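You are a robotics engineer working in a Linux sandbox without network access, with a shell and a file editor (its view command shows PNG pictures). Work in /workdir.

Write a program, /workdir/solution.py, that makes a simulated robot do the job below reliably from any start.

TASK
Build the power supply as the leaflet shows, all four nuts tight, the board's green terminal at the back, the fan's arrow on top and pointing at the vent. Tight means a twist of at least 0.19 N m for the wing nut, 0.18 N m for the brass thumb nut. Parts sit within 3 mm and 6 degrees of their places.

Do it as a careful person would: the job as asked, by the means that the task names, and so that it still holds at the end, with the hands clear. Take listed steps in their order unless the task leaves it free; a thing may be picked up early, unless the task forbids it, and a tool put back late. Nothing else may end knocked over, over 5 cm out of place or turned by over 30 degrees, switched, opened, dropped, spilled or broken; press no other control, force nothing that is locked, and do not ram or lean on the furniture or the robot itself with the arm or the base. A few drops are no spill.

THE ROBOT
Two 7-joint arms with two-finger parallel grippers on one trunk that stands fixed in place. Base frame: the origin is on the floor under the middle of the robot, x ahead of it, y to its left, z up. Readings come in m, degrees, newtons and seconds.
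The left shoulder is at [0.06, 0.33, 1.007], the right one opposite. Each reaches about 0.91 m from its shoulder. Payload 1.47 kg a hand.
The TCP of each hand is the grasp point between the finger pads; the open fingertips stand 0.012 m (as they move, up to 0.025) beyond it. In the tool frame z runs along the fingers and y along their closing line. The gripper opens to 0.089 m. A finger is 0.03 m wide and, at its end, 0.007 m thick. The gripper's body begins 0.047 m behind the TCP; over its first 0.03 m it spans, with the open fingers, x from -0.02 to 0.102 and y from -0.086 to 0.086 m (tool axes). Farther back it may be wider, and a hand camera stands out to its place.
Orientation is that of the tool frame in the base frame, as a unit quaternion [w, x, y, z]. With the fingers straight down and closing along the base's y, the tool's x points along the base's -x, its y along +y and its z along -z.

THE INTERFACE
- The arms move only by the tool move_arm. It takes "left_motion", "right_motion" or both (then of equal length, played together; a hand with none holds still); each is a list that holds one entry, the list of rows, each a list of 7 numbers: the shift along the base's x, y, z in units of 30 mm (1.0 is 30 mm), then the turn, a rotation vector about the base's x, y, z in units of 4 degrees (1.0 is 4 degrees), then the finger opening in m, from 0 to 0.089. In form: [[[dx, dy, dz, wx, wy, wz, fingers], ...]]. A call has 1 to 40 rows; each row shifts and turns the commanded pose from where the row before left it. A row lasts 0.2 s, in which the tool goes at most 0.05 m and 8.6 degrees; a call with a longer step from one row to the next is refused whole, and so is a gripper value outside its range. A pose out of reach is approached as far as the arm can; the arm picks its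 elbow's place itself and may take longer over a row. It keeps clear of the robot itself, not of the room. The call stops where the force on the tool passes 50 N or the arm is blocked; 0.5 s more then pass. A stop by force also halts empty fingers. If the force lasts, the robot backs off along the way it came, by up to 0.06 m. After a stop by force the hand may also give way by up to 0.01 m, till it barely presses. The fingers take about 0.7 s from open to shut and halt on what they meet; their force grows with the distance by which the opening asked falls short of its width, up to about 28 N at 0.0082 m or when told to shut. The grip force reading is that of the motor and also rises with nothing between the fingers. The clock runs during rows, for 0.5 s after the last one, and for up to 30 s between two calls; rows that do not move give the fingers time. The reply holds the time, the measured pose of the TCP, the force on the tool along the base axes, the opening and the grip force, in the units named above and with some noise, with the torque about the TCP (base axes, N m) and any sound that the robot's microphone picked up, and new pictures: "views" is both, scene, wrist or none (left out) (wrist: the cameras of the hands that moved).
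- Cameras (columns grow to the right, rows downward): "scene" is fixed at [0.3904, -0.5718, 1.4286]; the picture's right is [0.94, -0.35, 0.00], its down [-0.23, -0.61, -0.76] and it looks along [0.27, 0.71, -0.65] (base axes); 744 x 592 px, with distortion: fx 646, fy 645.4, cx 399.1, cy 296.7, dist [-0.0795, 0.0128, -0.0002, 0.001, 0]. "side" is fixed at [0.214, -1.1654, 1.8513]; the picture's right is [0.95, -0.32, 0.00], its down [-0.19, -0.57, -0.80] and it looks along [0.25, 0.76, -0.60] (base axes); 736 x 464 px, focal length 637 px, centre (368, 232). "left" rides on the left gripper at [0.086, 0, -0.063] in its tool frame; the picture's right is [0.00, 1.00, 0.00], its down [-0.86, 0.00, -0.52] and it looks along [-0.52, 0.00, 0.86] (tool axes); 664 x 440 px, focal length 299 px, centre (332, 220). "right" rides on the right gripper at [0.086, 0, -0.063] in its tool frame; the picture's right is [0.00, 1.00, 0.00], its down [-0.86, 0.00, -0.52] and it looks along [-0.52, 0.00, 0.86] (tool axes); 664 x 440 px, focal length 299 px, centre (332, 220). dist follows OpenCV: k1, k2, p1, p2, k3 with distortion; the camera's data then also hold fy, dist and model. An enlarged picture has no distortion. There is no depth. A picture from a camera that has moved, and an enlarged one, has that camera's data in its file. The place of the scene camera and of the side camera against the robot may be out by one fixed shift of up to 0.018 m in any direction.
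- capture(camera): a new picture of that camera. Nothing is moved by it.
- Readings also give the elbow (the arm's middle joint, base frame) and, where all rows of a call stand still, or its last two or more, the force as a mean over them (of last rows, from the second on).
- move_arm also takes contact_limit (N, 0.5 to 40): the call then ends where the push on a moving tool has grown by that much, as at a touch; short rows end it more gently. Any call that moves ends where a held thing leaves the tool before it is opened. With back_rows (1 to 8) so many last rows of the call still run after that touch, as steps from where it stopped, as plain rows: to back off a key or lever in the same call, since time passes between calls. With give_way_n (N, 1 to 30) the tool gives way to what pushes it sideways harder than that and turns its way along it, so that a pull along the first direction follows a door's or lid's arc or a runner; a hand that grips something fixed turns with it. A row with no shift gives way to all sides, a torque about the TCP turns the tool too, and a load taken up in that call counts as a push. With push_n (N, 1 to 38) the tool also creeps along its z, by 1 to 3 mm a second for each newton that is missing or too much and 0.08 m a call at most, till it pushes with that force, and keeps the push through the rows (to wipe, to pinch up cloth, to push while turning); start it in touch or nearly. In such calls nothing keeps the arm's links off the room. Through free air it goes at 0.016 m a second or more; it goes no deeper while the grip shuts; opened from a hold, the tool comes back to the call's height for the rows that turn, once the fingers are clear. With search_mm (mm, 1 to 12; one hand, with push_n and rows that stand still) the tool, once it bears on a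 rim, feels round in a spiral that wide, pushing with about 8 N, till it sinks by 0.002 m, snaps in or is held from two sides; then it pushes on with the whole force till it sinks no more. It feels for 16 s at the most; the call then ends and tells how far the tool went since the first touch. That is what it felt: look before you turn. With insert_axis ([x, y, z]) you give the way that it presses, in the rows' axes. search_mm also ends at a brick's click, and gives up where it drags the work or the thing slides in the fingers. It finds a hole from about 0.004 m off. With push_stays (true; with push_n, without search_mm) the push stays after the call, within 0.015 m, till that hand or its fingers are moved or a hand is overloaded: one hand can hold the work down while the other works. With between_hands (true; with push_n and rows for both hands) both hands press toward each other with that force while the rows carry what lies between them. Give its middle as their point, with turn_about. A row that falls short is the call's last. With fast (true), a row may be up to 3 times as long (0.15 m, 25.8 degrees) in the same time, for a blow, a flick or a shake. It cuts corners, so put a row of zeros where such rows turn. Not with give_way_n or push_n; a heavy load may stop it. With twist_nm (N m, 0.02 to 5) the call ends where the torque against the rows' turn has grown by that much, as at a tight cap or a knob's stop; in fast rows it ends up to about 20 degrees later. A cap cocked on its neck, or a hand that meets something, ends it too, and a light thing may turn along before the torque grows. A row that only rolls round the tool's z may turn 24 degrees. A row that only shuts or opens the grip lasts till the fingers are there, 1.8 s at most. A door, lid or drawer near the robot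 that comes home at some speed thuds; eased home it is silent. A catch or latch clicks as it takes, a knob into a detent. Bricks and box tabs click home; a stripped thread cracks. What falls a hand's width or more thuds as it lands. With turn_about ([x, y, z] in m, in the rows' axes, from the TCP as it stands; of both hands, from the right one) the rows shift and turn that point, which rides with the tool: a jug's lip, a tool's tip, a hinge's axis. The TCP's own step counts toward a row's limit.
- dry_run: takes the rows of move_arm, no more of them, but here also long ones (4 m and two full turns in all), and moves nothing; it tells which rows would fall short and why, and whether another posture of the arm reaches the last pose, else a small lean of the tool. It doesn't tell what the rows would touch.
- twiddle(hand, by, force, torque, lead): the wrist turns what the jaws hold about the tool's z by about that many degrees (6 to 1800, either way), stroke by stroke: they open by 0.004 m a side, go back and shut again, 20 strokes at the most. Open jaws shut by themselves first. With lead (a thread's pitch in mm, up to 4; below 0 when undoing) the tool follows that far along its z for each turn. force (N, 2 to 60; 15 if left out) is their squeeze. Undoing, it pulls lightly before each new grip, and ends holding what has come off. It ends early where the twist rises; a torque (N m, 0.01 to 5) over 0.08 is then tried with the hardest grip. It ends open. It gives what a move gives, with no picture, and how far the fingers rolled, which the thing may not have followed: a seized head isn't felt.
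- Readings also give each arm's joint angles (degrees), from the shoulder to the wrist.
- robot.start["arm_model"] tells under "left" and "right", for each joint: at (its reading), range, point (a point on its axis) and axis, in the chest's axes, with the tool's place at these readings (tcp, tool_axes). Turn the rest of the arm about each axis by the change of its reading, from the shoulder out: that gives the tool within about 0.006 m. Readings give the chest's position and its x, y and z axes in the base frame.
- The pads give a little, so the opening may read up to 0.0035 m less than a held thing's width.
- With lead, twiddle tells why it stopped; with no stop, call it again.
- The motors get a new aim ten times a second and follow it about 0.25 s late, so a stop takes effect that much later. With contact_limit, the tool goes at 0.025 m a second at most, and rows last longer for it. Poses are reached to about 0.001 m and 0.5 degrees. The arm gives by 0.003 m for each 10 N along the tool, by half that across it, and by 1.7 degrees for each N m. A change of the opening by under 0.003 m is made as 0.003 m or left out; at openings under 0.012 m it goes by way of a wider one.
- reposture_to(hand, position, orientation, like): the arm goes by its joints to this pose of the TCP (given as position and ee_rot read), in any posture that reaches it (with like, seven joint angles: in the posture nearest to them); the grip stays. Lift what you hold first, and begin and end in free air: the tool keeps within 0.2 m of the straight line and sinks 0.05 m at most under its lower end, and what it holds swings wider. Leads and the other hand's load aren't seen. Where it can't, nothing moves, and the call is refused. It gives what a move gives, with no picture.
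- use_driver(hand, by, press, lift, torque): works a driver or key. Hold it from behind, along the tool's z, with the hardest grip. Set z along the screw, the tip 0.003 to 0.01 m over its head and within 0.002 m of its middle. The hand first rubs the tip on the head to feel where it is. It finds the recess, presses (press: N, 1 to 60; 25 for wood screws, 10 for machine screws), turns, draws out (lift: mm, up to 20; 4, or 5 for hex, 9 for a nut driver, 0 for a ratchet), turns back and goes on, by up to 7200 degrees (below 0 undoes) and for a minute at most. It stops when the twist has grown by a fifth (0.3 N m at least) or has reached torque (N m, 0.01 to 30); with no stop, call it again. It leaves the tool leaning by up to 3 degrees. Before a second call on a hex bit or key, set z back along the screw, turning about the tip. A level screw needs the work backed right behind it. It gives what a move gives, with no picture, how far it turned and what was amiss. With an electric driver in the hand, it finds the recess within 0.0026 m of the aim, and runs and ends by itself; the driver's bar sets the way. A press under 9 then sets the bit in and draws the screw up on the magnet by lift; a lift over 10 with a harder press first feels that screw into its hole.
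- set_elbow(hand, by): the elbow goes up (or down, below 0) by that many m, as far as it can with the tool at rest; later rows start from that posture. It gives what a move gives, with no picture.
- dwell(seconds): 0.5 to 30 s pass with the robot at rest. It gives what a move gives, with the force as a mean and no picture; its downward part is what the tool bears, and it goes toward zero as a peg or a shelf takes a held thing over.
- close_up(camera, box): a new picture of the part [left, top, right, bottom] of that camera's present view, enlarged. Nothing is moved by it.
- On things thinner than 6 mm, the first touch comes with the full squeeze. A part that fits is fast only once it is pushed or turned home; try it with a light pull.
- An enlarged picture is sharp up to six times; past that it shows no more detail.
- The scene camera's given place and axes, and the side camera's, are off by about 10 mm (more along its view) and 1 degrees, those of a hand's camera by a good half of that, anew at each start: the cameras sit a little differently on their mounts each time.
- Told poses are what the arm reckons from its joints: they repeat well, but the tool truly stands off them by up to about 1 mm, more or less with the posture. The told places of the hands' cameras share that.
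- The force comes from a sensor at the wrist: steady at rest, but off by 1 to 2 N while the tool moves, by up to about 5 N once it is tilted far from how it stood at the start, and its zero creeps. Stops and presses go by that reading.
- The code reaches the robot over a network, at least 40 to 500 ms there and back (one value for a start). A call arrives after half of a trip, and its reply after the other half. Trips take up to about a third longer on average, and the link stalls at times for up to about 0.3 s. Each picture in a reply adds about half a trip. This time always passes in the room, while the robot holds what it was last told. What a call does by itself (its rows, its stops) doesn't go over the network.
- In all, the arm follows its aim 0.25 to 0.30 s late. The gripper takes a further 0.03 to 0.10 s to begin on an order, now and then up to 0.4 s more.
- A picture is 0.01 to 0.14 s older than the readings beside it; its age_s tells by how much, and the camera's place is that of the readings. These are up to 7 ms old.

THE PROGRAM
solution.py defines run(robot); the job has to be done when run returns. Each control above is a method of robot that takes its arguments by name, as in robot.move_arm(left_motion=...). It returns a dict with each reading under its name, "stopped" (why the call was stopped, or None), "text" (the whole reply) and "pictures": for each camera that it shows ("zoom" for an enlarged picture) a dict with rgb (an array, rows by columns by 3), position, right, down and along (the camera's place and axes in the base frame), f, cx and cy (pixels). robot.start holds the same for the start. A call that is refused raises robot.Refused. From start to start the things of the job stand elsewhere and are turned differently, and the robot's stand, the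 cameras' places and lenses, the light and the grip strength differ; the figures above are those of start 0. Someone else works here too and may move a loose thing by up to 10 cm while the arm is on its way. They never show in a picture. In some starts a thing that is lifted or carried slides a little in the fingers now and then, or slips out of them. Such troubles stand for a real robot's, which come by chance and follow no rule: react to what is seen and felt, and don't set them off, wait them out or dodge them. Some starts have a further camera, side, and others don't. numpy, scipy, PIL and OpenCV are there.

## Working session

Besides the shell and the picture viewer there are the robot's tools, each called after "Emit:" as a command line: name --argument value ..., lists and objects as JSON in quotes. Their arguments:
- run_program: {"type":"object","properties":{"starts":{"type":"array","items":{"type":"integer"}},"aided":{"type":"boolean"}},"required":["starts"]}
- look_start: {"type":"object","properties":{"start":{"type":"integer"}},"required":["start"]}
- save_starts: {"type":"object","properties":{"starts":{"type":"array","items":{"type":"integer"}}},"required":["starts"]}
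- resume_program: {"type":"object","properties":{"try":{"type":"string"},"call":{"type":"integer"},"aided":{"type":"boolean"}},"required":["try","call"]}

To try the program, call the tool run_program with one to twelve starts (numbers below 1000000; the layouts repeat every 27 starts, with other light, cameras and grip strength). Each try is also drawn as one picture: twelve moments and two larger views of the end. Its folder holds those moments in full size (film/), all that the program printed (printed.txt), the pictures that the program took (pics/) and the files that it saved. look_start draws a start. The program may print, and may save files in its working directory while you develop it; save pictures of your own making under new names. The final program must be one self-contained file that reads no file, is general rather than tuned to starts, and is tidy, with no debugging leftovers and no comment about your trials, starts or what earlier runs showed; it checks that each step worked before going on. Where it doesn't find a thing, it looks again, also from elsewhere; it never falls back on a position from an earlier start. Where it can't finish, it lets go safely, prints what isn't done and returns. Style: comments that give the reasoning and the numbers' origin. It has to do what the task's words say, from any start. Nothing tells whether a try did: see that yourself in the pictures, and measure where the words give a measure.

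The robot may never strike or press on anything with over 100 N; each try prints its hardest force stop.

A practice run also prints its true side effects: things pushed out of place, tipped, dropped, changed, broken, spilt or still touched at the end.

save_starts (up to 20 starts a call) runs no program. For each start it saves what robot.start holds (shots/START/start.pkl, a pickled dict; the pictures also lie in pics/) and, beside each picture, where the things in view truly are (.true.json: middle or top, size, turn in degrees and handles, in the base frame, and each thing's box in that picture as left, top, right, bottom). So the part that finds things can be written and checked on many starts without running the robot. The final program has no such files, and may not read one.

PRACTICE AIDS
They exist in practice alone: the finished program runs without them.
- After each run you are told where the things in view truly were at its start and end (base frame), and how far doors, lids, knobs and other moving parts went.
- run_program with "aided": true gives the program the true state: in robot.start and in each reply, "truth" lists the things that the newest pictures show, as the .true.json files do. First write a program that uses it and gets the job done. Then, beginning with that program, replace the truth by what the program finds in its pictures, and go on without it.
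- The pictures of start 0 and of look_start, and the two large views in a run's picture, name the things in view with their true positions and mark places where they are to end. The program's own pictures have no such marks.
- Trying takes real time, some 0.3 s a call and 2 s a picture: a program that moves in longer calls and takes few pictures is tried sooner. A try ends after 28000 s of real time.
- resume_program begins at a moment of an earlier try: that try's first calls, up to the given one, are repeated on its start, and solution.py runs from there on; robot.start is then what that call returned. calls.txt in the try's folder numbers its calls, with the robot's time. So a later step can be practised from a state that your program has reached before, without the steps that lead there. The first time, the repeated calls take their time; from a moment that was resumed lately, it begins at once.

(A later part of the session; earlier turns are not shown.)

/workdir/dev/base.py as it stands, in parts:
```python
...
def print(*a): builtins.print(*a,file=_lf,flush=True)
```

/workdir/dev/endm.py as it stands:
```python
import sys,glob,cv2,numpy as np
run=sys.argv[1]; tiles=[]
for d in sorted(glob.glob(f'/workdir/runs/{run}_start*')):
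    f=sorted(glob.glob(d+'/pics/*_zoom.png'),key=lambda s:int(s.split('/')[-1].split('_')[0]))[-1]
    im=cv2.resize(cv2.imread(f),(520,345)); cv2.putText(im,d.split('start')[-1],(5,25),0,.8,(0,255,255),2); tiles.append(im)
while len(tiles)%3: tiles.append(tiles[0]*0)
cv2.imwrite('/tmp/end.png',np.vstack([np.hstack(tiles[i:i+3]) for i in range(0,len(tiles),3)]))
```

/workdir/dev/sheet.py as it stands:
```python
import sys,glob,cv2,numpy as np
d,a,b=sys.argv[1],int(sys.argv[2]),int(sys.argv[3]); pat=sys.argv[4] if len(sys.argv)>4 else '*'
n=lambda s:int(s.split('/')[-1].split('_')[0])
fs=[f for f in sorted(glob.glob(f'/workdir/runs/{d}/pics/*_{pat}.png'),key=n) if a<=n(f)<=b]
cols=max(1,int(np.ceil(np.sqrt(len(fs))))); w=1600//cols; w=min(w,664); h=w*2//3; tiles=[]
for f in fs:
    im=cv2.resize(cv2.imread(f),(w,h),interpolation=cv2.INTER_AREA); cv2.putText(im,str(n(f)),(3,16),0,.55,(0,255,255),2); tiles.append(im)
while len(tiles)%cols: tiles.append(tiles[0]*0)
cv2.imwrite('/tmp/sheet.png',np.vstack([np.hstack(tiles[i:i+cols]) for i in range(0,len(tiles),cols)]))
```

View /tmp/end.png

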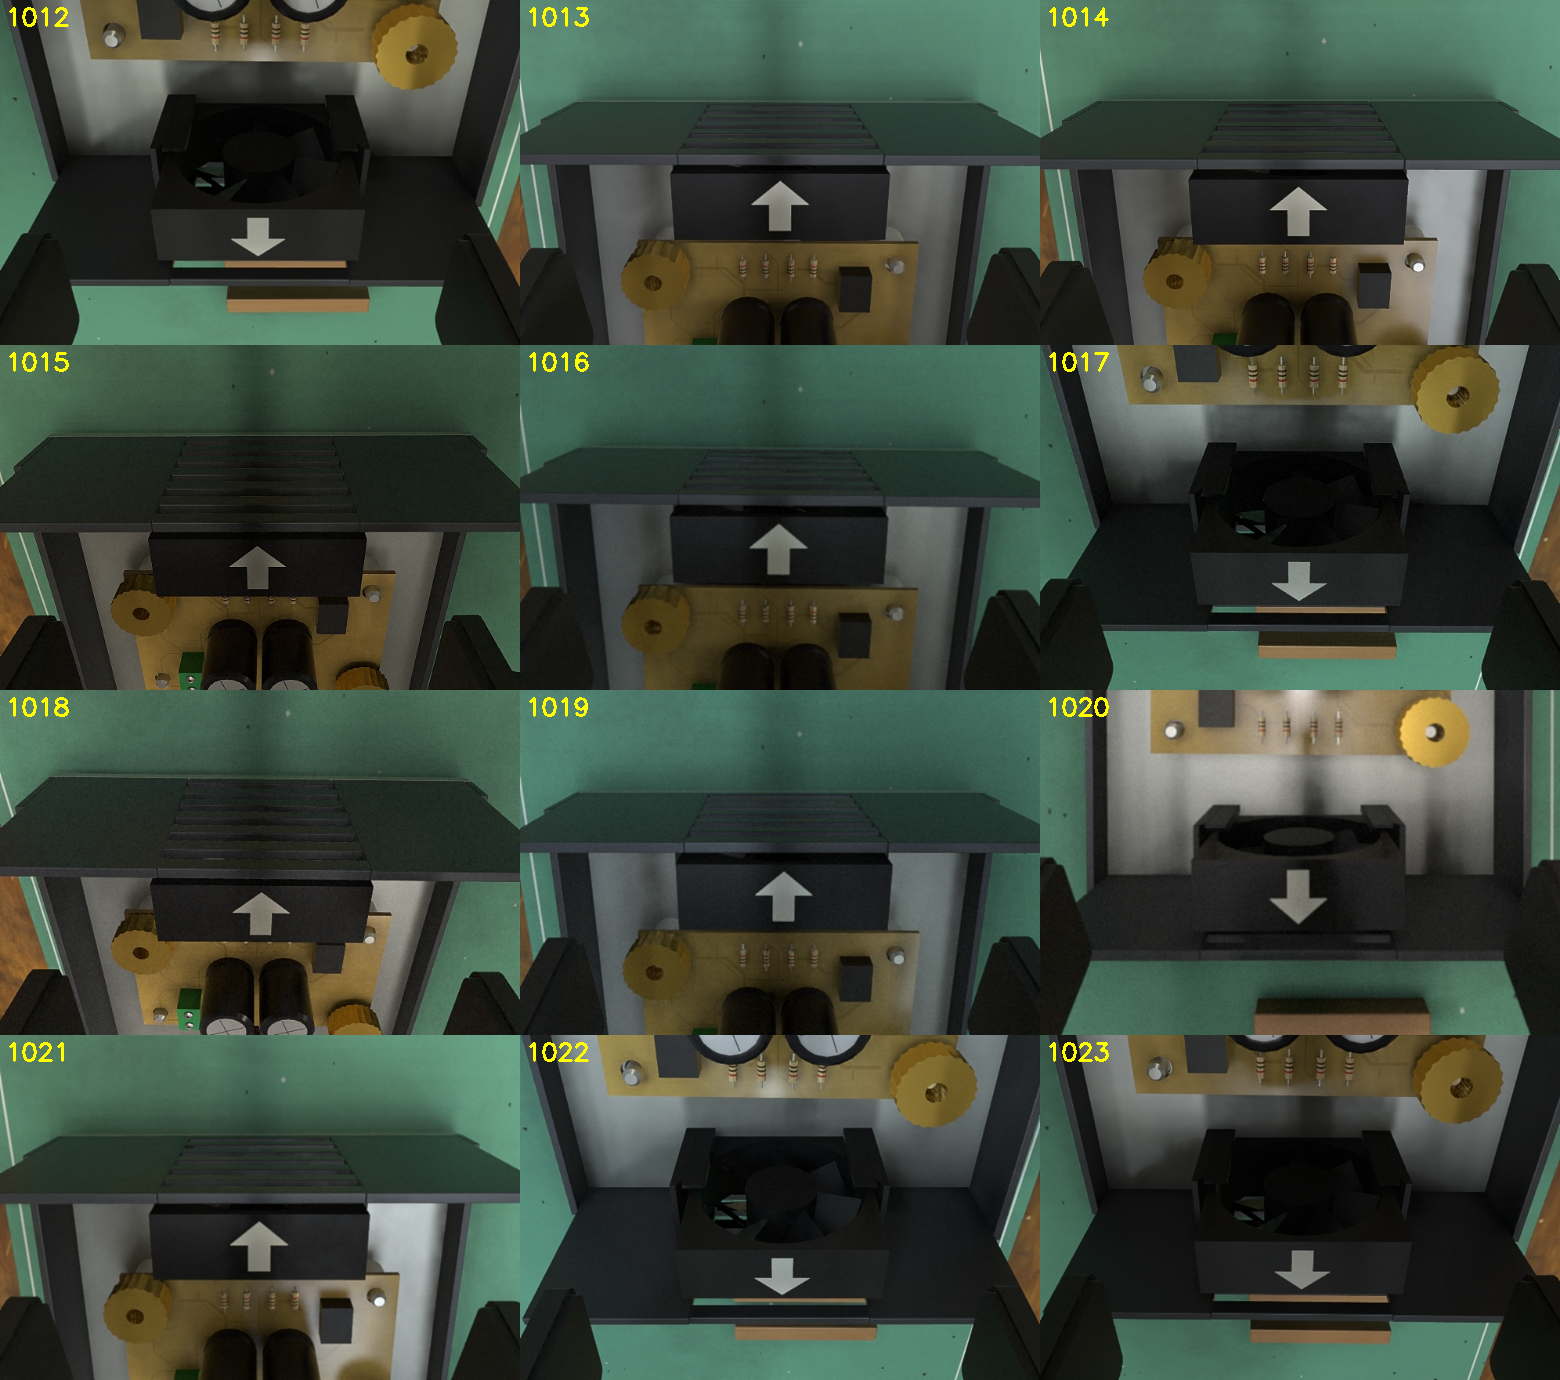

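View /tmp/sheet.png

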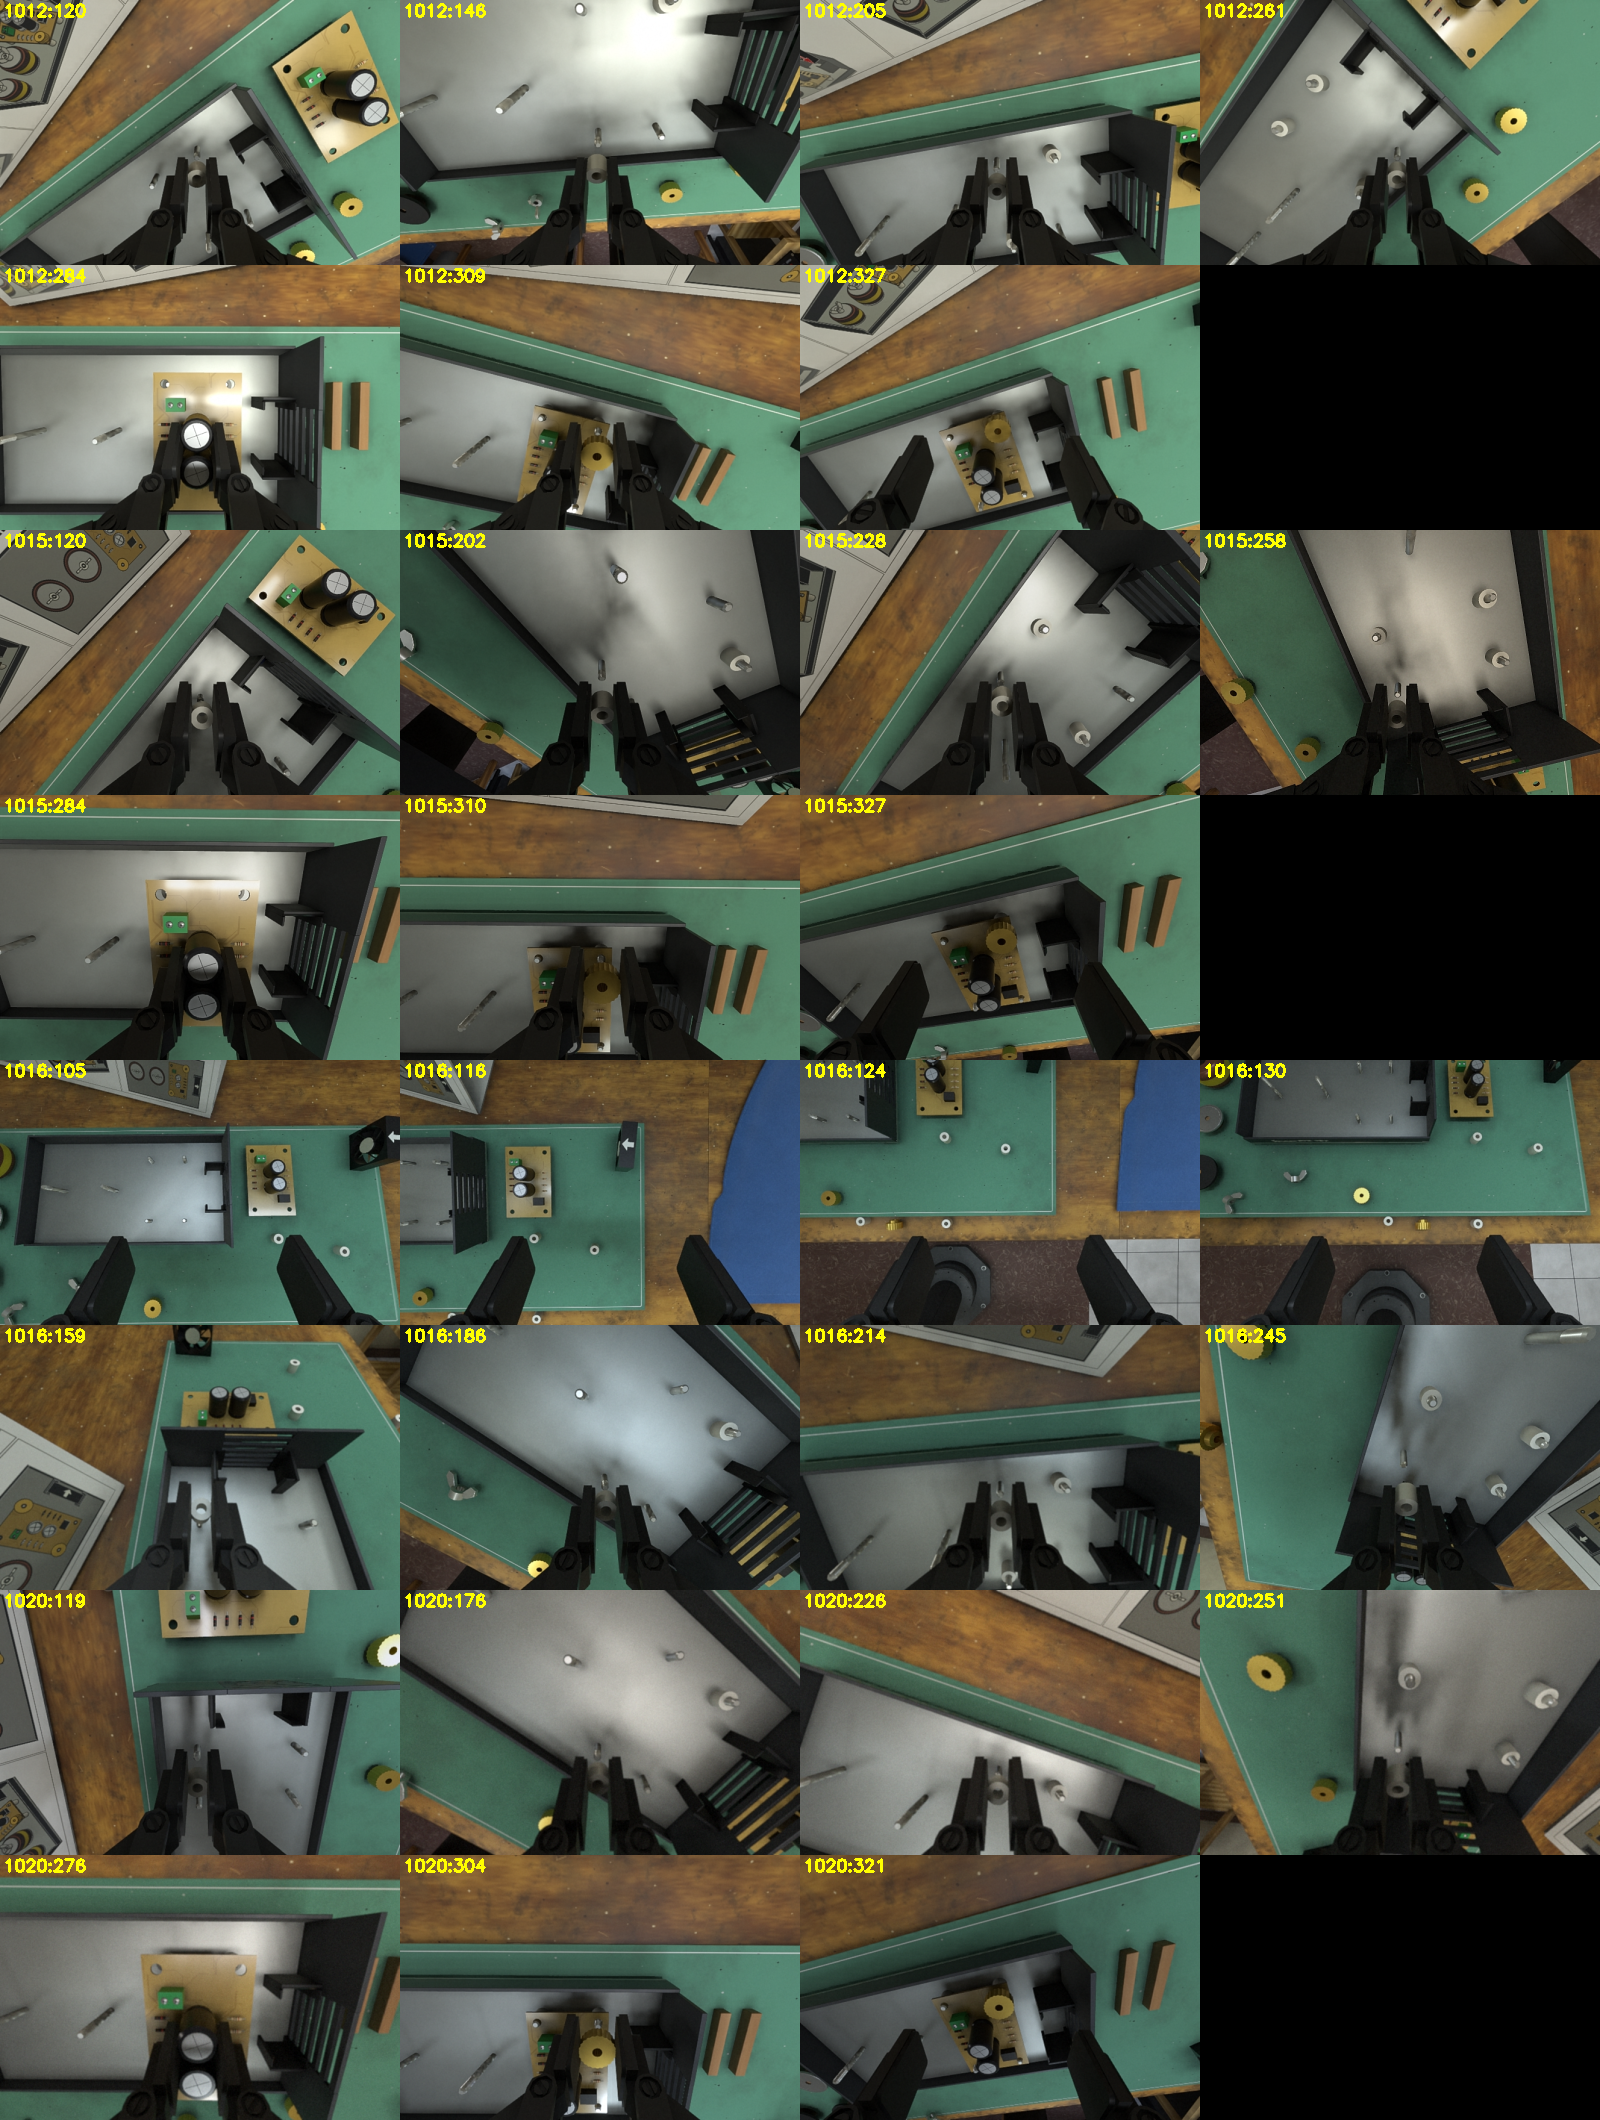

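```bash
cd /workdir && python - <<'EOF'
import tokenize
for t in tokenize.generate_tokens(open('solution.py').readline):
    if t.type==tokenize.COMMENT and '----' not in t.string and (t.start[0]<470 or 690<t.start[0]<910): print(t.start[0],t.string)
EOF
grep -n -i "start [0-9]\|earlier run\|practice\|debug\|todo\|truth\|aided\|imwrite\|pickle\|open(" solution.py; grep -n "print(" solution.py
```

```text
24 # Geometry. Millimetres and degrees throughout; a pose is a 4 x 4 matrix.
92 # Facets that only stand in for a round surface meet at under 35 degrees.
124 # Black in front of black makes no edge either.
131 # Shapes. Their sizes come from fitting them to enlarged pictures of the kit.
137 # Chassis frame: origin in the middle of its floor, x toward the vent, y to the back.
147 # The fan's guides: a cheek and a lip, each with a lead-in at the top.
184 # Of the 2 mm plate only the top face shows edges.
202 # The leaflet is an A3 sheet that leans back by 30 degrees; its origin is the middle of its foot.
223 # rubber pad
224 # steel plate
225 # rib
233 # body
234 # camera on its stalk
235 # connector
236 # wrist
240 # Vision: shapes are laid over the pictures and moved until their edges agree.
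243 # The hand camera in its tool frame, from the robot's description.
264 # Pixel centres lie half a pixel inside the picture's edges.
268 # Brass on wood differs in colour more than in shade, and dim pictures have weak edges: boost both.
332 # An edge between two faces of one colour may not show, so it counts less than the outline.
355 # Grain gives steps of a few grey levels; a true edge is stronger and runs along the model's.
380 # The direction in space, per pixel, in which each point must move to cross its edge.
392 # Edges are good to 0.4 px and the model to 0.15 mm; errors stay alike over some 5 mm of edge.
423 # Coarse cells forgive the few degrees between one trial pose and the next.
430 # Squaring a gradient drops its sign, so that the three colours can be summed.
433 # An edge counts where it is clear, and little beside a stronger one.
462 # The mount can be further off than an edge can be followed, so start from all round.
694 # The kinds of part: how they may lie and how they can be held.
716 # The pads' friction is about 0.3, which holds two points that lie up to 17 degrees off the closing line.
733 # The rubber is 29 mm wide and starts nearly a millimetre up the finger.
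788 # Upright fingers ride over a disc that lies on the ground. Tipped ones get at it with a corner of their rubber.
807 # The leaflet's steps, with the seats in the chassis frame. Their heights add up the parts beneath.
822 # How well a picture confirms it, and whether it has already been moved to free mat.
824 # Only the fan needs several views to tell which way round it is.
835 # The bare top of a transformer has much the same outline, but is twice as red.
851 # The bench: what stands where, and finding parts on it.
903 # A mark is some three times as bright as the plastic beside it, whatever the light.
492:        print(f'A setback: {trouble}.')
1959:                        print(f'A {nut.kind.name} is tightened to {twist:.2f} N m.')
2001:        print(f'Giving up: {trouble}.')
2003:    print(f'Not done: {", ".join(kind.name for kind, _ in undone)}.' if undone else 'The power supply is built.')
```

Emit:
run_program --starts '[1024,1025,1026]' --aided false

```text
start 1024: the program ran to its end; ended at 2029 s after 1074 calls; force stops 0; side effects: none; picture: runs/026_start1024/film.png
truly, at the start (base frame, m): rubber pad middle [0.584, 0.153, 0.764], turned -98.0 degrees; ring transformer middle [0.775, 0.112, 0.768], turned 117.0 degrees; steel clamp disc middle [0.674, 0.14, 0.764], turned -98.0 degrees; rubber pad middle [0.598, 0.252, 0.764], turned -98.0 degrees; ring transformer middle [0.824, 0.207, 0.768], turned 105.0 degrees; steel clamp disc middle [0.688, 0.239, 0.764], turned -98.0 degrees; nylon spacer middle [0.501, -0.089, 0.759], turned 175.0 degrees; nylon spacer middle [0.554, -0.145, 0.759], turned 29.0 degrees; nylon spacer middle [0.595, -0.483, 0.747], turned 37.0 degrees; nylon spacer middle [0.471, -0.361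, 0.759], turned 16.0 degrees; rectifier board middle [0.668, -0.293, 0.78], turned -98.0 degrees; cooling fan middle [0.688, -0.377, 0.782], turned 44.0 degrees; wing nut middle [0.516, 0.051, 0.759], turned 84.0 degrees; wing nut middle [0.5, -0.009, 0.758], turned 55.0 degrees; brass thumb nut middle [0.507, -0.133, 0.759], turned -146.0 degrees; brass thumb nut middle [0.493, -0.185, 0.759], turned -112.0 degrees
truly, at the end (base frame, m): rubber pad middle [0.696, 0.021, 0.761], turned -153.0 degrees; ring transformer middle [0.696, 0.021, 0.779], turned 31.0 degrees; steel clamp disc middle [0.696, 0.021, 0.796], turned -123.0 degrees; rubber pad middle [0.686, -0.056, 0.761], turned -129.0 degrees; ring transformer middle [0.686, -0.057, 0.779], turned 45.0 degrees; steel clamp disc middle [0.686, -0.056, 0.796], turned -80.0 degrees; nylon spacer middle [0.716, -0.167, 0.767], turned -139.0 degrees; nylon spacer middle [0.633, -0.103, 0.767], turned -75.0 degrees; nylon spacer middle [0.626, -0.154, 0.767], turned -120.0 degrees; nylon spacer middle [0.724, -0.115, 0.767], turned 59.0 degrees; rectifier board middle [0.675, -0.135, 0.79], turned -98.0 degrees; cooling fan middle [0.665, -0.205, 0.79], turned -98.0 degrees; wing nut middle [0.685, -0.056, 0.806], turned -18.0 degrees; wing nut middle [0.696, 0.021, 0.806], turned 1.0 degrees; brass thumb nut middle [0.717, -0.167, 0.783], turned -125.0 degrees; brass thumb nut middle [0.633, -0.103, 0.783], turned -69.0 degrees
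A thumb nut is tightened to 0.25 N m.
A thumb nut is tightened to 0.32 N m.
A setback: the transformer is not where it was.
A setback: the steel disc slipped out of the fingers.
A setback: the fingers missed the wing nut.
A wing nut is tightened to 0.35 N m.
A wing nut is tightened to 0.30 N m.
A setback: the fan slipped out of the fingers.
The power supply is built.

start 1025: the program ran to its end; ended at 1234 s after 818 calls; force stops 0; side effects: ps ring0 on the floor; picture: runs/026_start1025/film.png
truly, at the start (base frame, m): rubber pad middle [0.582, 0.19, 0.764], turned -103.0 degrees; ring transformer middle [0.79, 0.341, 0.766], turned -170.0 degrees; steel clamp disc middle [0.669, 0.17, 0.764], turned -103.0 degrees; rubber pad middle [0.603, 0.288, 0.764], turned -103.0 degrees; ring transformer middle [0.815, 0.169, 0.768], turned 170.0 degrees; steel clamp disc middle [0.691, 0.268, 0.764], turned -103.0 degrees; nylon spacer middle [0.576, -0.356, 0.759], turned 141.0 degrees; nylon spacer middle [0.5, -0.124, 0.759], turned 95.0 degrees; nylon spacer middle [0.44, -0.132, 0.759], turned 8.0 degrees; nylon spacer middle [0.659, -0.39, 0.759], turned 153.0 degrees; rectifier board middle [0.629, -0.261, 0.78], turned -103.0 degrees; cooling fan middle [0.72, -0.361, 0.779], turned 99.0 degrees; wing nut middle [0.487, 0.135, 0.751], turned -58.0 degrees; wing nut middle [0.521, 0.055, 0.759], turned -79.0 degrees; brass thumb nut middle [0.464, -0.021, 0.759], turned -177.0 degrees; brass thumb nut middle [0.435, -0.188, 0.759], turned 99.0 degrees
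truly, at the end (base frame, m): rubber pad middle [0.683, 0.049, 0.761], turned -142.0 degrees; ring transformer middle [1.595, 1.63, 0.029], turned -110.0 degrees; steel clamp disc middle [0.669, 0.17, 0.764], turned -103.0 degrees; rubber pad middle [0.666, -0.028, 0.761], turned 178.0 degrees; ring transformer middle [0.684, 0.049, 0.779], turned 102.0 degrees; steel clamp disc middle [0.691, 0.268, 0.764], turned -103.0 degrees; nylon spacer middle [0.687, -0.14, 0.767], turned 79.0 degrees; nylon spacer middle [0.61, -0.069, 0.767], turned 104.0 degrees; nylon spacer middle [0.7, -0.089, 0.767], turned 52.0 degrees; nylon spacer middle [0.598, -0.12, 0.767], turned -167.0 degrees; rectifier board middle [0.649, -0.104, 0.79], turned -103.0 degrees; cooling fan middle [0.721, -0.362, 0.778], turned 100.0 degrees; wing nut middle [0.482, 0.131, 0.746], turned -68.0 degrees; wing nut middle [0.521, 0.053, 0.759], turned -79.0 degrees; brass thumb nut middle [0.688, -0.141, 0.783], turned 138.0 degrees; brass thumb nut middle [0.61, -0.07, 0.783], turned 133.0 degrees
A thumb nut is tightened to 0.31 N m.
A thumb nut is tightened to 0.30 N m.
A setback: the transformer slipped out of the fingers.
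Giving up: no transformer could be brought to its place.
Not done: transformer, steel disc, steel disc, wing nut, wing nut, fan.

start 1026: the program ran to its end; ended at 1550 s after 884 calls; force stops 0; side effects: none; picture: runs/026_start1026/film.png
truly, at the start (base frame, m): rubber pad middle [0.574, 0.279, 0.764], turned -88.0 degrees; ring transformer middle [0.741, 0.262, 0.768], turned 4.0 degrees; steel clamp disc middle [0.664, 0.282, 0.764], turned -88.0 degrees; rubber pad middle [0.571, 0.379, 0.764], turned -88.0 degrees; ring transformer middle [0.782, 0.483, 0.765], turned -32.0 degrees; steel clamp disc middle [0.661, 0.382, 0.764], turned -88.0 degrees; nylon spacer middle [0.548, -0.141, 0.759], turned -112.0 degrees; nylon spacer middle [0.676, -0.206, 0.759], turned -12.0 degrees; nylon spacer middle [0.556, -0.186, 0.759], turned 16.0 degrees; nylon spacer middle [0.662, -0.25, 0.759], turned 39.0 degrees; rectifier board middle [0.732, -0.146, 0.78], turned -88.0 degrees; cooling fan middle [0.852, -0.191, 0.777], turned 79.0 degrees; wing nut middle [0.534, 0.21, 0.759], turned -118.0 degrees; wing nut middle [0.593, 0.101, 0.759], turned -81.0 degrees; brass thumb nut middle [0.542, 0.01, 0.759], turned 118.0 degrees; brass thumb nut middle [0.555, -0.058, 0.759], turned -3.0 degrees
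truly, at the end (base frame, m): rubber pad middle [0.706, 0.168, 0.761], turned -128.0 degrees; ring transformer middle [0.706, 0.169, 0.779], turned -81.0 degrees; steel clamp disc middle [0.706, 0.17, 0.796], turned -59.0 degrees; rubber pad middle [0.709, 0.09, 0.761], turned -154.0 degrees; ring transformer middle [0.708, 0.09, 0.779], turned -148.0 degrees; steel clamp disc middle [0.709, 0.09, 0.796], turned -83.0 degrees; nylon spacer middle [0.757, -0.014, 0.767], turned -149.0 degrees; nylon spacer middle [0.664, 0.035, 0.767], turned -18.0 degrees; nylon spacer middle [0.756, 0.038, 0.767], turned 62.0 degrees; nylon spacer middle [0.664, -0.016, 0.767], turned 98.0 degrees; rectifier board middle [0.71, 0.01, 0.79], turned -89.0 degrees; cooling fan middle [0.712, -0.06, 0.79], turned -89.0 degrees; wing nut middle [0.708, 0.09, 0.806], turned -21.0 degrees; wing nut middle [0.706, 0.168, 0.806], turned 160.0 degrees; brass thumb nut middle [0.757, -0.014, 0.783], turned 103.0 degrees; brass thumb nut middle [0.663, 0.035, 0.783], turned 36.0 degrees
A thumb nut is tightened to 0.31 N m.
A thumb nut is tightened to 0.23 N m.
A wing nut is tightened to 0.32 N m.
A wing nut is tightened to 0.33 N m.
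The power supply is built.
```

```bash
cd /workdir && python dev/endm.py 026 && ls runs/026_start1025/pics/*.png | sed 's/.*\///; s/.png//' | sort -n | awk -F_ '$1>400 && $1<560' | tr '\n' ' '; python dev/sheet.py 026_start1025 400 520; sed -n 690,850p solution.py
```

```text
447_left 448_zoom 452_zoom 460_zoom 461_left 470_zoom 474_zoom 486_zoom 487_left 495_zoom 499_zoom 507_zoom 508_left 520_zoom 524_zoom 539_left 540_zoom 542_left 543_zoom 545_left 546_zoom 550_left 551_zoom 552_zoom 553_zoom 557_left 558_zoom 559_zoom         return None


# ---------------------------------------------------------------------------
# The kinds of part: how they may lie and how they can be held.
# ---------------------------------------------------------------------------

ALL_TURNS = np.array([frame(turn=(0, 0, yaw)) for yaw in range(0, 360, 15)])
GRIP = [('tool', float, (4, 4)), ('width', float), ('cost', float), ('firm', bool)]


def pinch(centre, width, patch, turn=(0, 0, 0), pitch=135, cost=0.0):
    """A firm place for the jaws: they close along its y and touch a patch of these half sizes along its x and z."""
    spots = box(np.linspace(-1, 1, 7) * patch[0], (0,), np.linspace(-1, 1, 7) * patch[1])
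    return SimpleNamespace(pose=frame(centre, turn), width=width, pairs=spots[:, None], firm=True, cost=cost,
                           pitches=range(-pitch, pitch + 1, 15))


def loose_pinch(shape, attitude, pitches=range(-180, 180, 15)):
    """Where jaws that close along the attitude's y meet the shape; it may swivel there. None if it would slip out."""
    points = placed(inv(attitude), shape.points)
    low, high = points[:, 1].min(), points[:, 1].max()
    near, far = points[points[:, 1] < low + 0.25], points[points[:, 1] > high - 0.25]
    apart = norm((near[:, None] - far)[..., ::2], axis=-1)
    facing = apart.min(1) < apart.min() + 1
    pairs = np.stack([near, far[apart.argmin(1)]], axis=1)[facing]
    # The pads' friction is about 0.3, which holds two points that lie up to 17 degrees off the closing line.
    skew = np.degrees(np.arctan2(apart.min(), high - low))
    if skew > 17 or high - low > OPEN - 8:
        return None
    centre = pairs.mean((0, 1))
    return SimpleNamespace(pose=attitude @ frame(centre), width=high - low, pairs=pairs - centre, firm=False,
                           cost=0.5 + (skew / 7) ** 2, pitches=pitches)


def grips_of(pinches, depths=(1, 2, 3, 4.5, 6.5, 9, 13), asides=(-9, 0, 9)):
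    """The poses of the tool, in the part's frame, that put enough of a pinch between the pads, each with its cost."""
    grips = []
    for place in filter(None, pinches):
        tip = fingertip(place.width)
        shifts = box(asides, (0,), np.array(depths) - tip)
        for pitch in place.pitches:
            x, _, z = np.moveaxis(placed(inv(aimed(0, pitch)), place.pairs) - shifts[:, None, None], -1, 0)
            # The rubber is 29 mm wide and starts nearly a millimetre up the finger.
            inset = np.minimum(14.5 - abs(x), tip - 0.85 - z).min(-1)
            covered = (inset > (0 if place.firm else 0.9)).mean(-1)
            costs = place.cost + 2 * (1 - covered) + 1.5 / (0.7 + inset.mean(-1).clip(0)) + abs(shifts[:, 0]) / 50
            grips += [(place.pose @ aimed(0, pitch) @ frame(shifts[i]), place.width, costs[i], place.firm)
                      for i in np.flatnonzero(covered > (0.35 if place.firm else 0.22))]
    return np.array(grips, GRIP).view(np.recarray)


class Kind:
    """What the parts of one sort share.

    fold: in how many turns about its axis it looks alike (0 for all). reversible: it also does so upside down.
    rests: the attitudes, as tilt and roll, in which it lies still on level ground. pedestal: how high it is laid out.
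    lean: how far off upright it safely rights itself when let go. entry: how high over its seat it first meets its stud
    or guide. drop: from how high it may slide down by itself. thread: how far it has to be screwed down.
    key: the pinch by which it is screwed. sweep: how far each finger has to stand off that to pass round it.
    """

    def __init__(self, name, shape, fold, pinches, loose=(), rests=((0, 0),), pedestal=0, lean=0, drop=1,
                 entry=0, thread=0, key=None, sweep=0, reversible=False):
        self.name, self.shape, self.fold, self.rests, self.pedestal = name, shape, fold, rests, pedestal
        self.lean, self.drop, self.reversible = lean, drop, reversible
        self.entry, self.thread, self.sweep = entry, thread, sweep
        self.turns = ALL_TURNS[::24 // fold if fold else 1]
        self.flip = turned_about(shape.middle, (0, 180, 0))
        self.grips = grips_of([*pinches, *(loose_pinch(shape, frame(turn=turn)) for turn in loose)])
        self.keys = grips_of([key], depths=(0.5, 2, 3.5, 5))

    def all_round(self, rests, step):
        """The attitudes of these rests that differ, a step of yaw apart."""
        return [frame(turn=(0, 0, yaw)) @ frame(turn=(0, tilt, 0)) @ frame(turn=(0, 0, roll)) for tilt, roll in rests
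                for yaw in range(0, 360 if tilt % 180 else 360 // (self.fold or 360), step)]

    def alike(self, pose):
        """The poses that cannot be told from this one; for a round part, one of them has its y level."""
        if not self.fold:
            pose = pose @ frame(turn=(0, 0, azimuth(pose[2])))
        poses = pose @ self.turns
        return np.vstack([poses, poses @ self.flip]) if self.reversible else poses


SPACER = Kind('spacer', washer_shape(7.05, 14, 3.5), 0, [pinch((0, 0, 7), 14, (0, 6.5))],
              rests=((0, 0), (90, 0)), lean=20, drop=12, entry=23, reversible=True)
THUMB_NUT = Kind('thumb nut', thumb_nut_shape(), 0, [pinch((0, 0, 9), 23.6, (0, 4.5), pitch=180)],
                 rests=((0, 0), (90, 0), (50, 0), (180, 0)), lean=15, entry=7, thread=6,
                 key=pinch((0, 0, 8), 23.6, (0, 4), pitch=45), sweep=4)
WING_NUT = Kind('wing nut', wing_nut_shape(), 2, [pinch((0, 0, 4), 14, (0, 3.5), (0, 0, 90), 60)],
                loose=[(0, 0, roll) for roll in (-16.3, 0, 16.3)],
                rests=((0, 0), (90, -16.3), (90, 16.3), (118, 0), (43, 90), (180, 0)), lean=25, entry=7, thread=6,
                key=pinch((0, 0, 15.5), 3, (11, 2), (0, 0, 90), 30), sweep=21)
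PAD = Kind('rubber pad', washer_shape(28, 3, 3.75), 0, [pinch((0, 0, 1.5), 56, (0, 1.3), pitch=45)],
           pedestal=11, drop=12, entry=44, reversible=True)
DISC = Kind('steel disc', washer_shape(24, 2, 3.75), 0, [pinch((0, 0, 1), 48, (0, 0.9), pitch=45)],
            pedestal=11, drop=5, entry=9, reversible=True)
# Upright fingers ride over a disc that lies on the ground. Tipped ones get at it with a corner of their rubber.
CORNER_GRIPS = [(frame(z * Z) @ aimed(0, tilt) @ frame((aside, 0, 0.85 - fingertip(48))), 48, 2 + z, True)
                for tilt, aside in ((-14, -12.5), (13, 12.5), (22, 12.5)) for z in (1, 2)]
DISC.grips = np.r_[DISC.grips[DISC.grips.cost < 2], np.array(CORNER_GRIPS, GRIP)].view(np.recarray)
TRANSFORMER = Kind('transformer', transformer_shape(), 0, [pinch((0, 0, 16), 60, (0, 9))],
                   rests=((0, 0), (90, 0)), lean=10, entry=41, reversible=True)
BOARD = Kind('board', board_shape(), 1,
             [pinch((0, y, 1), 70.2, (8, 0.9), (0, 0, yaw), 45, abs(y) / 25) for yaw in (-90, 90)
              for y in (-35, -18, 0, 18, 35)] +
             [pinch((0, 0, 24), 21.6, (12, 7), (0, 0, yaw), 60, 2) for yaw in (-90, 90)],
             pedestal=12, drop=3, entry=9)
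FAN_ROLLS = [turned_about((0, 0, 30), roll * X) for roll in range(0, 360, 90)]
FAN = Kind('fan', fan_shape(), 1,
           [pinch((0, 0, 48), 60, (8, 9), (0, 0, yaw), 180) for yaw in (0, 180)] +
           [pinch(placed(edge, (0, 0, 53)), 20, (12, 5), turn_of(edge @ frame(turn=yaw * Z)), 60, 0.5)
            for edge in FAN_ROLLS for yaw in (-90, 90)],
           loose=[(-90, 0, 0), (90, 0, 0)], rests=((0, 0), (-90, 0), (90, 0)), lean=8, drop=18, entry=35)
LARGE, SMALL = (PAD, DISC, TRANSFORMER, BOARD, FAN), (SPACER, THUMB_NUT, WING_NUT)

# The leaflet's steps, with the seats in the chassis frame. Their heights add up the parts beneath.
STEPS = [(SPACER, [(x, y, 0) for x, y, _ in THREADED_STUDS + PLAIN_STUDS]), (BOARD, [(58, 0, 14)]),
         (THUMB_NUT, [(x, y, 16) for x, y, _ in THREADED_STUDS]),
         *((kind, [(x, y, z) for x, y, _ in BOLTS])
           for kind, z in ((PAD, 0), (TRANSFORMER, 3), (DISC, 35), (WING_NUT, 37))),
         (FAN, [(127.5, 0, 0)])]
KIT = {kind: len(spots) for kind, spots in STEPS}


class Part(Estimate):
    """A part of the kit; raised is the height of its pedestal, foot the level it reaches down to when tipped."""

    def __init__(self, kind, pose, shift=3, turn=12, raised=0, foot=None):
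        super().__init__(pose, shift, turn, kind.shape)
        self.kind, self.raised, self.foot = kind, raised, foot
        # How well a picture confirms it, and whether it has already been moved to free mat.
        self.share, self.evidence, self.cleared = 0, 0, False
        # Only the fan needs several views to tell which way round it is.
        self.views, self.certain = [], True

    @property
    def middle(self):
        return placed(self.pose, self.shape.middle)

    def rate(self, view):
        """Notes the share of its edges that the picture confirms. Returns the length of those in sight."""
        self.share, length = agreement(self, [view])
        if self.kind is DISC:
            # The bare top of a transformer has much the same outline, but is twice as red.
            colours = view.colours(ring(17, 1), self.shape, self.pose)
            self.share *= np.sum(colours[:, 0] > 1.5 * colours[:, 1:].mean(1)) <= 0.4 * len(colours)
        return length

    def lies_like(self, other):
        """Whether the two poses differ by no more than two sightings of one part do."""
        turns = turn_of(inv(self.pose) @ other.kind.alike(other.pose))
        return norm(other.middle - self.middle) < 3 and norm(turns, axis=1).min() < 10

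    def meets(self, other):
        """Whether the two lie too close to be different things."""
        return norm(other.middle - self.middle) < 0.6 * max(other.shape.radius, self.shape.radius)


# ---------------------------------------------------------------------------
```

View /tmp/sheet.png

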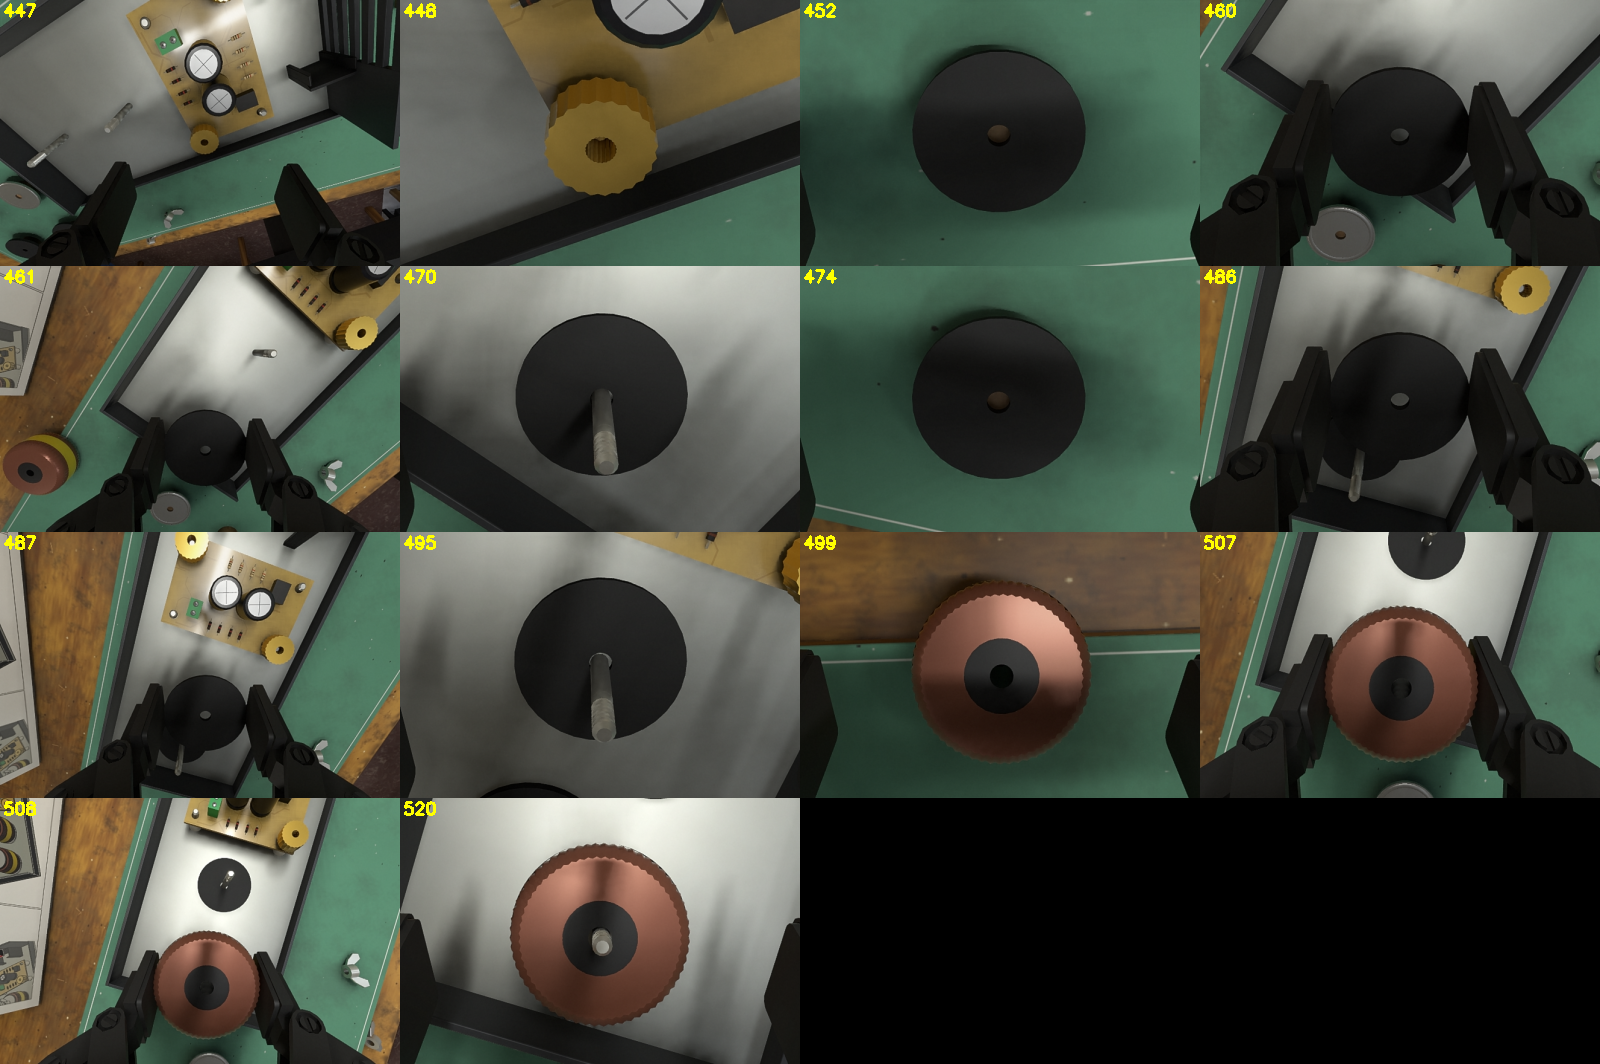

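View /tmp/end.png

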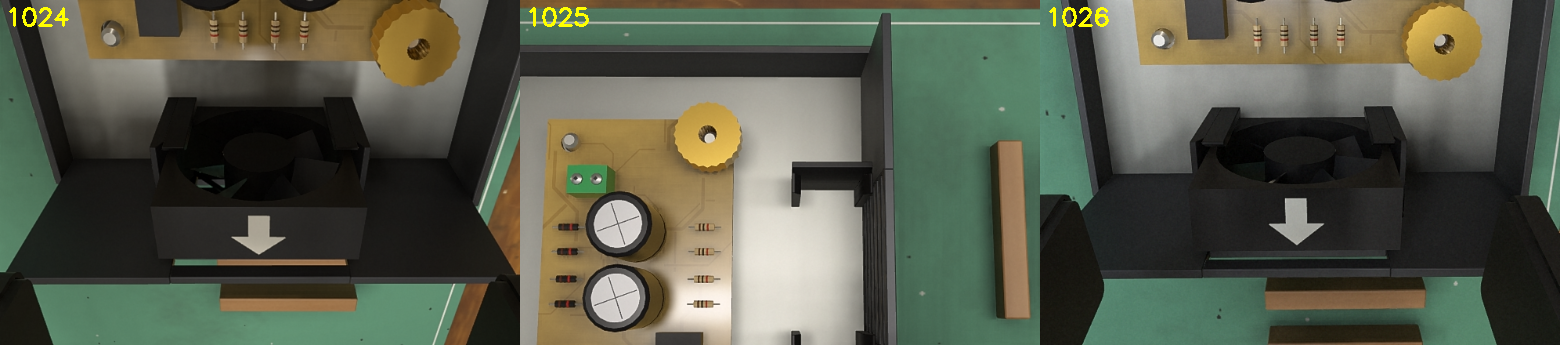

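```bash
cd /workdir && python dev/sheet.py 026_start1025 524 557 && for n in 520_zoom 524_zoom 539_left 550_left; do echo $n $(cat runs/026_start1025/pics/$n.json); done; sed -n 492,530p runs/026_start1025/calls.txt | tr '\n' ';'; ls runs/026_start1025/film | tr '\n' ' '
```

```text
520_zoom {"position": [0.6864, 0.0121, 0.9284], "right": [-0.9986, -0.0526, -0.0041], "down": [-0.0526, 0.9985, 0.0143], "along": [0.0034, 0.0144, -0.9999], "f": 711.1, "cx": 311.8, "cy": 78.5, "age_s": 0.038}
524_zoom {"position": [0.822, 0.4079, 0.8932], "right": [0.7587, -0.6246, 0.1851], "down": [-0.6457, -0.6834, 0.3407], "along": [-0.0864, -0.378, -0.9218], "f": 699.0, "cx": 343.7, "cy": 147.5, "age_s": 0.047}
539_left {"position": [0.7073, -0.0199, 1.0136], "right": [-0.2173, -0.9761, -0.0033], "down": [-0.976, 0.2172, 0.0203], "along": [-0.0192, 0.0076, -0.9998], "f": 299.0, "cx": 332.0, "cy": 220.0, "age_s": 0.035}
550_left {"position": [0.7839, 0.3109, 1.0314], "right": [-0.2159, -0.9764, -0.0032], "down": [-0.9763, 0.2158, 0.0184], "along": [-0.0173, 0.0071, -0.9998], "f": 299.0, "cx": 332.0, "cy": 220.0, "age_s": 0.031}
492 798.7 s capture;493 799.6 s close_up;494 801.3 s move_arm;495 803.9 s reposture_to;496 806.1 s move_arm;497 806.1 s capture;498 806.2 s close_up;499 808.7 s close_up;500 810.0 s close_up;501 812.2 s move_arm;502 814.4 s reposture_to;503 816.4 s move_arm;504 816.4 s capture;505 816.7 s close_up;506 817.8 s close_up;507 821.7 s move_arm;508 823.0 s reposture_to;509 824.4 s move_arm;510 824.4 s capture;511 824.5 s close_up;512 825.9 s close_up;513 828.8 s close_up;514 831.1 s move_arm;515 831.2 s capture;516 831.3 s close_up;517 833.6 s close_up;518 836.3 s move_arm;519 838.5 s reposture_to;520 839.8 s move_arm;521 839.8 s capture;522 840.0 s close_up;523 841.1 s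 close_up;524 843.5 s move_arm;525 846.1 s reposture_to;526 847.1 s move_arm;527 849.9 s reposture_to;528 851.5 s move_arm;529 851.5 s capture;530 851.6 s close_up;00_0s.png 01_37s.png 02_83s.png 03_127s.png 04_204s.png 05_281s.png 06_441s.png 07_609s.png 08_750s.png 09_879s.png 10_1086s.png 11_1234s.png 
```

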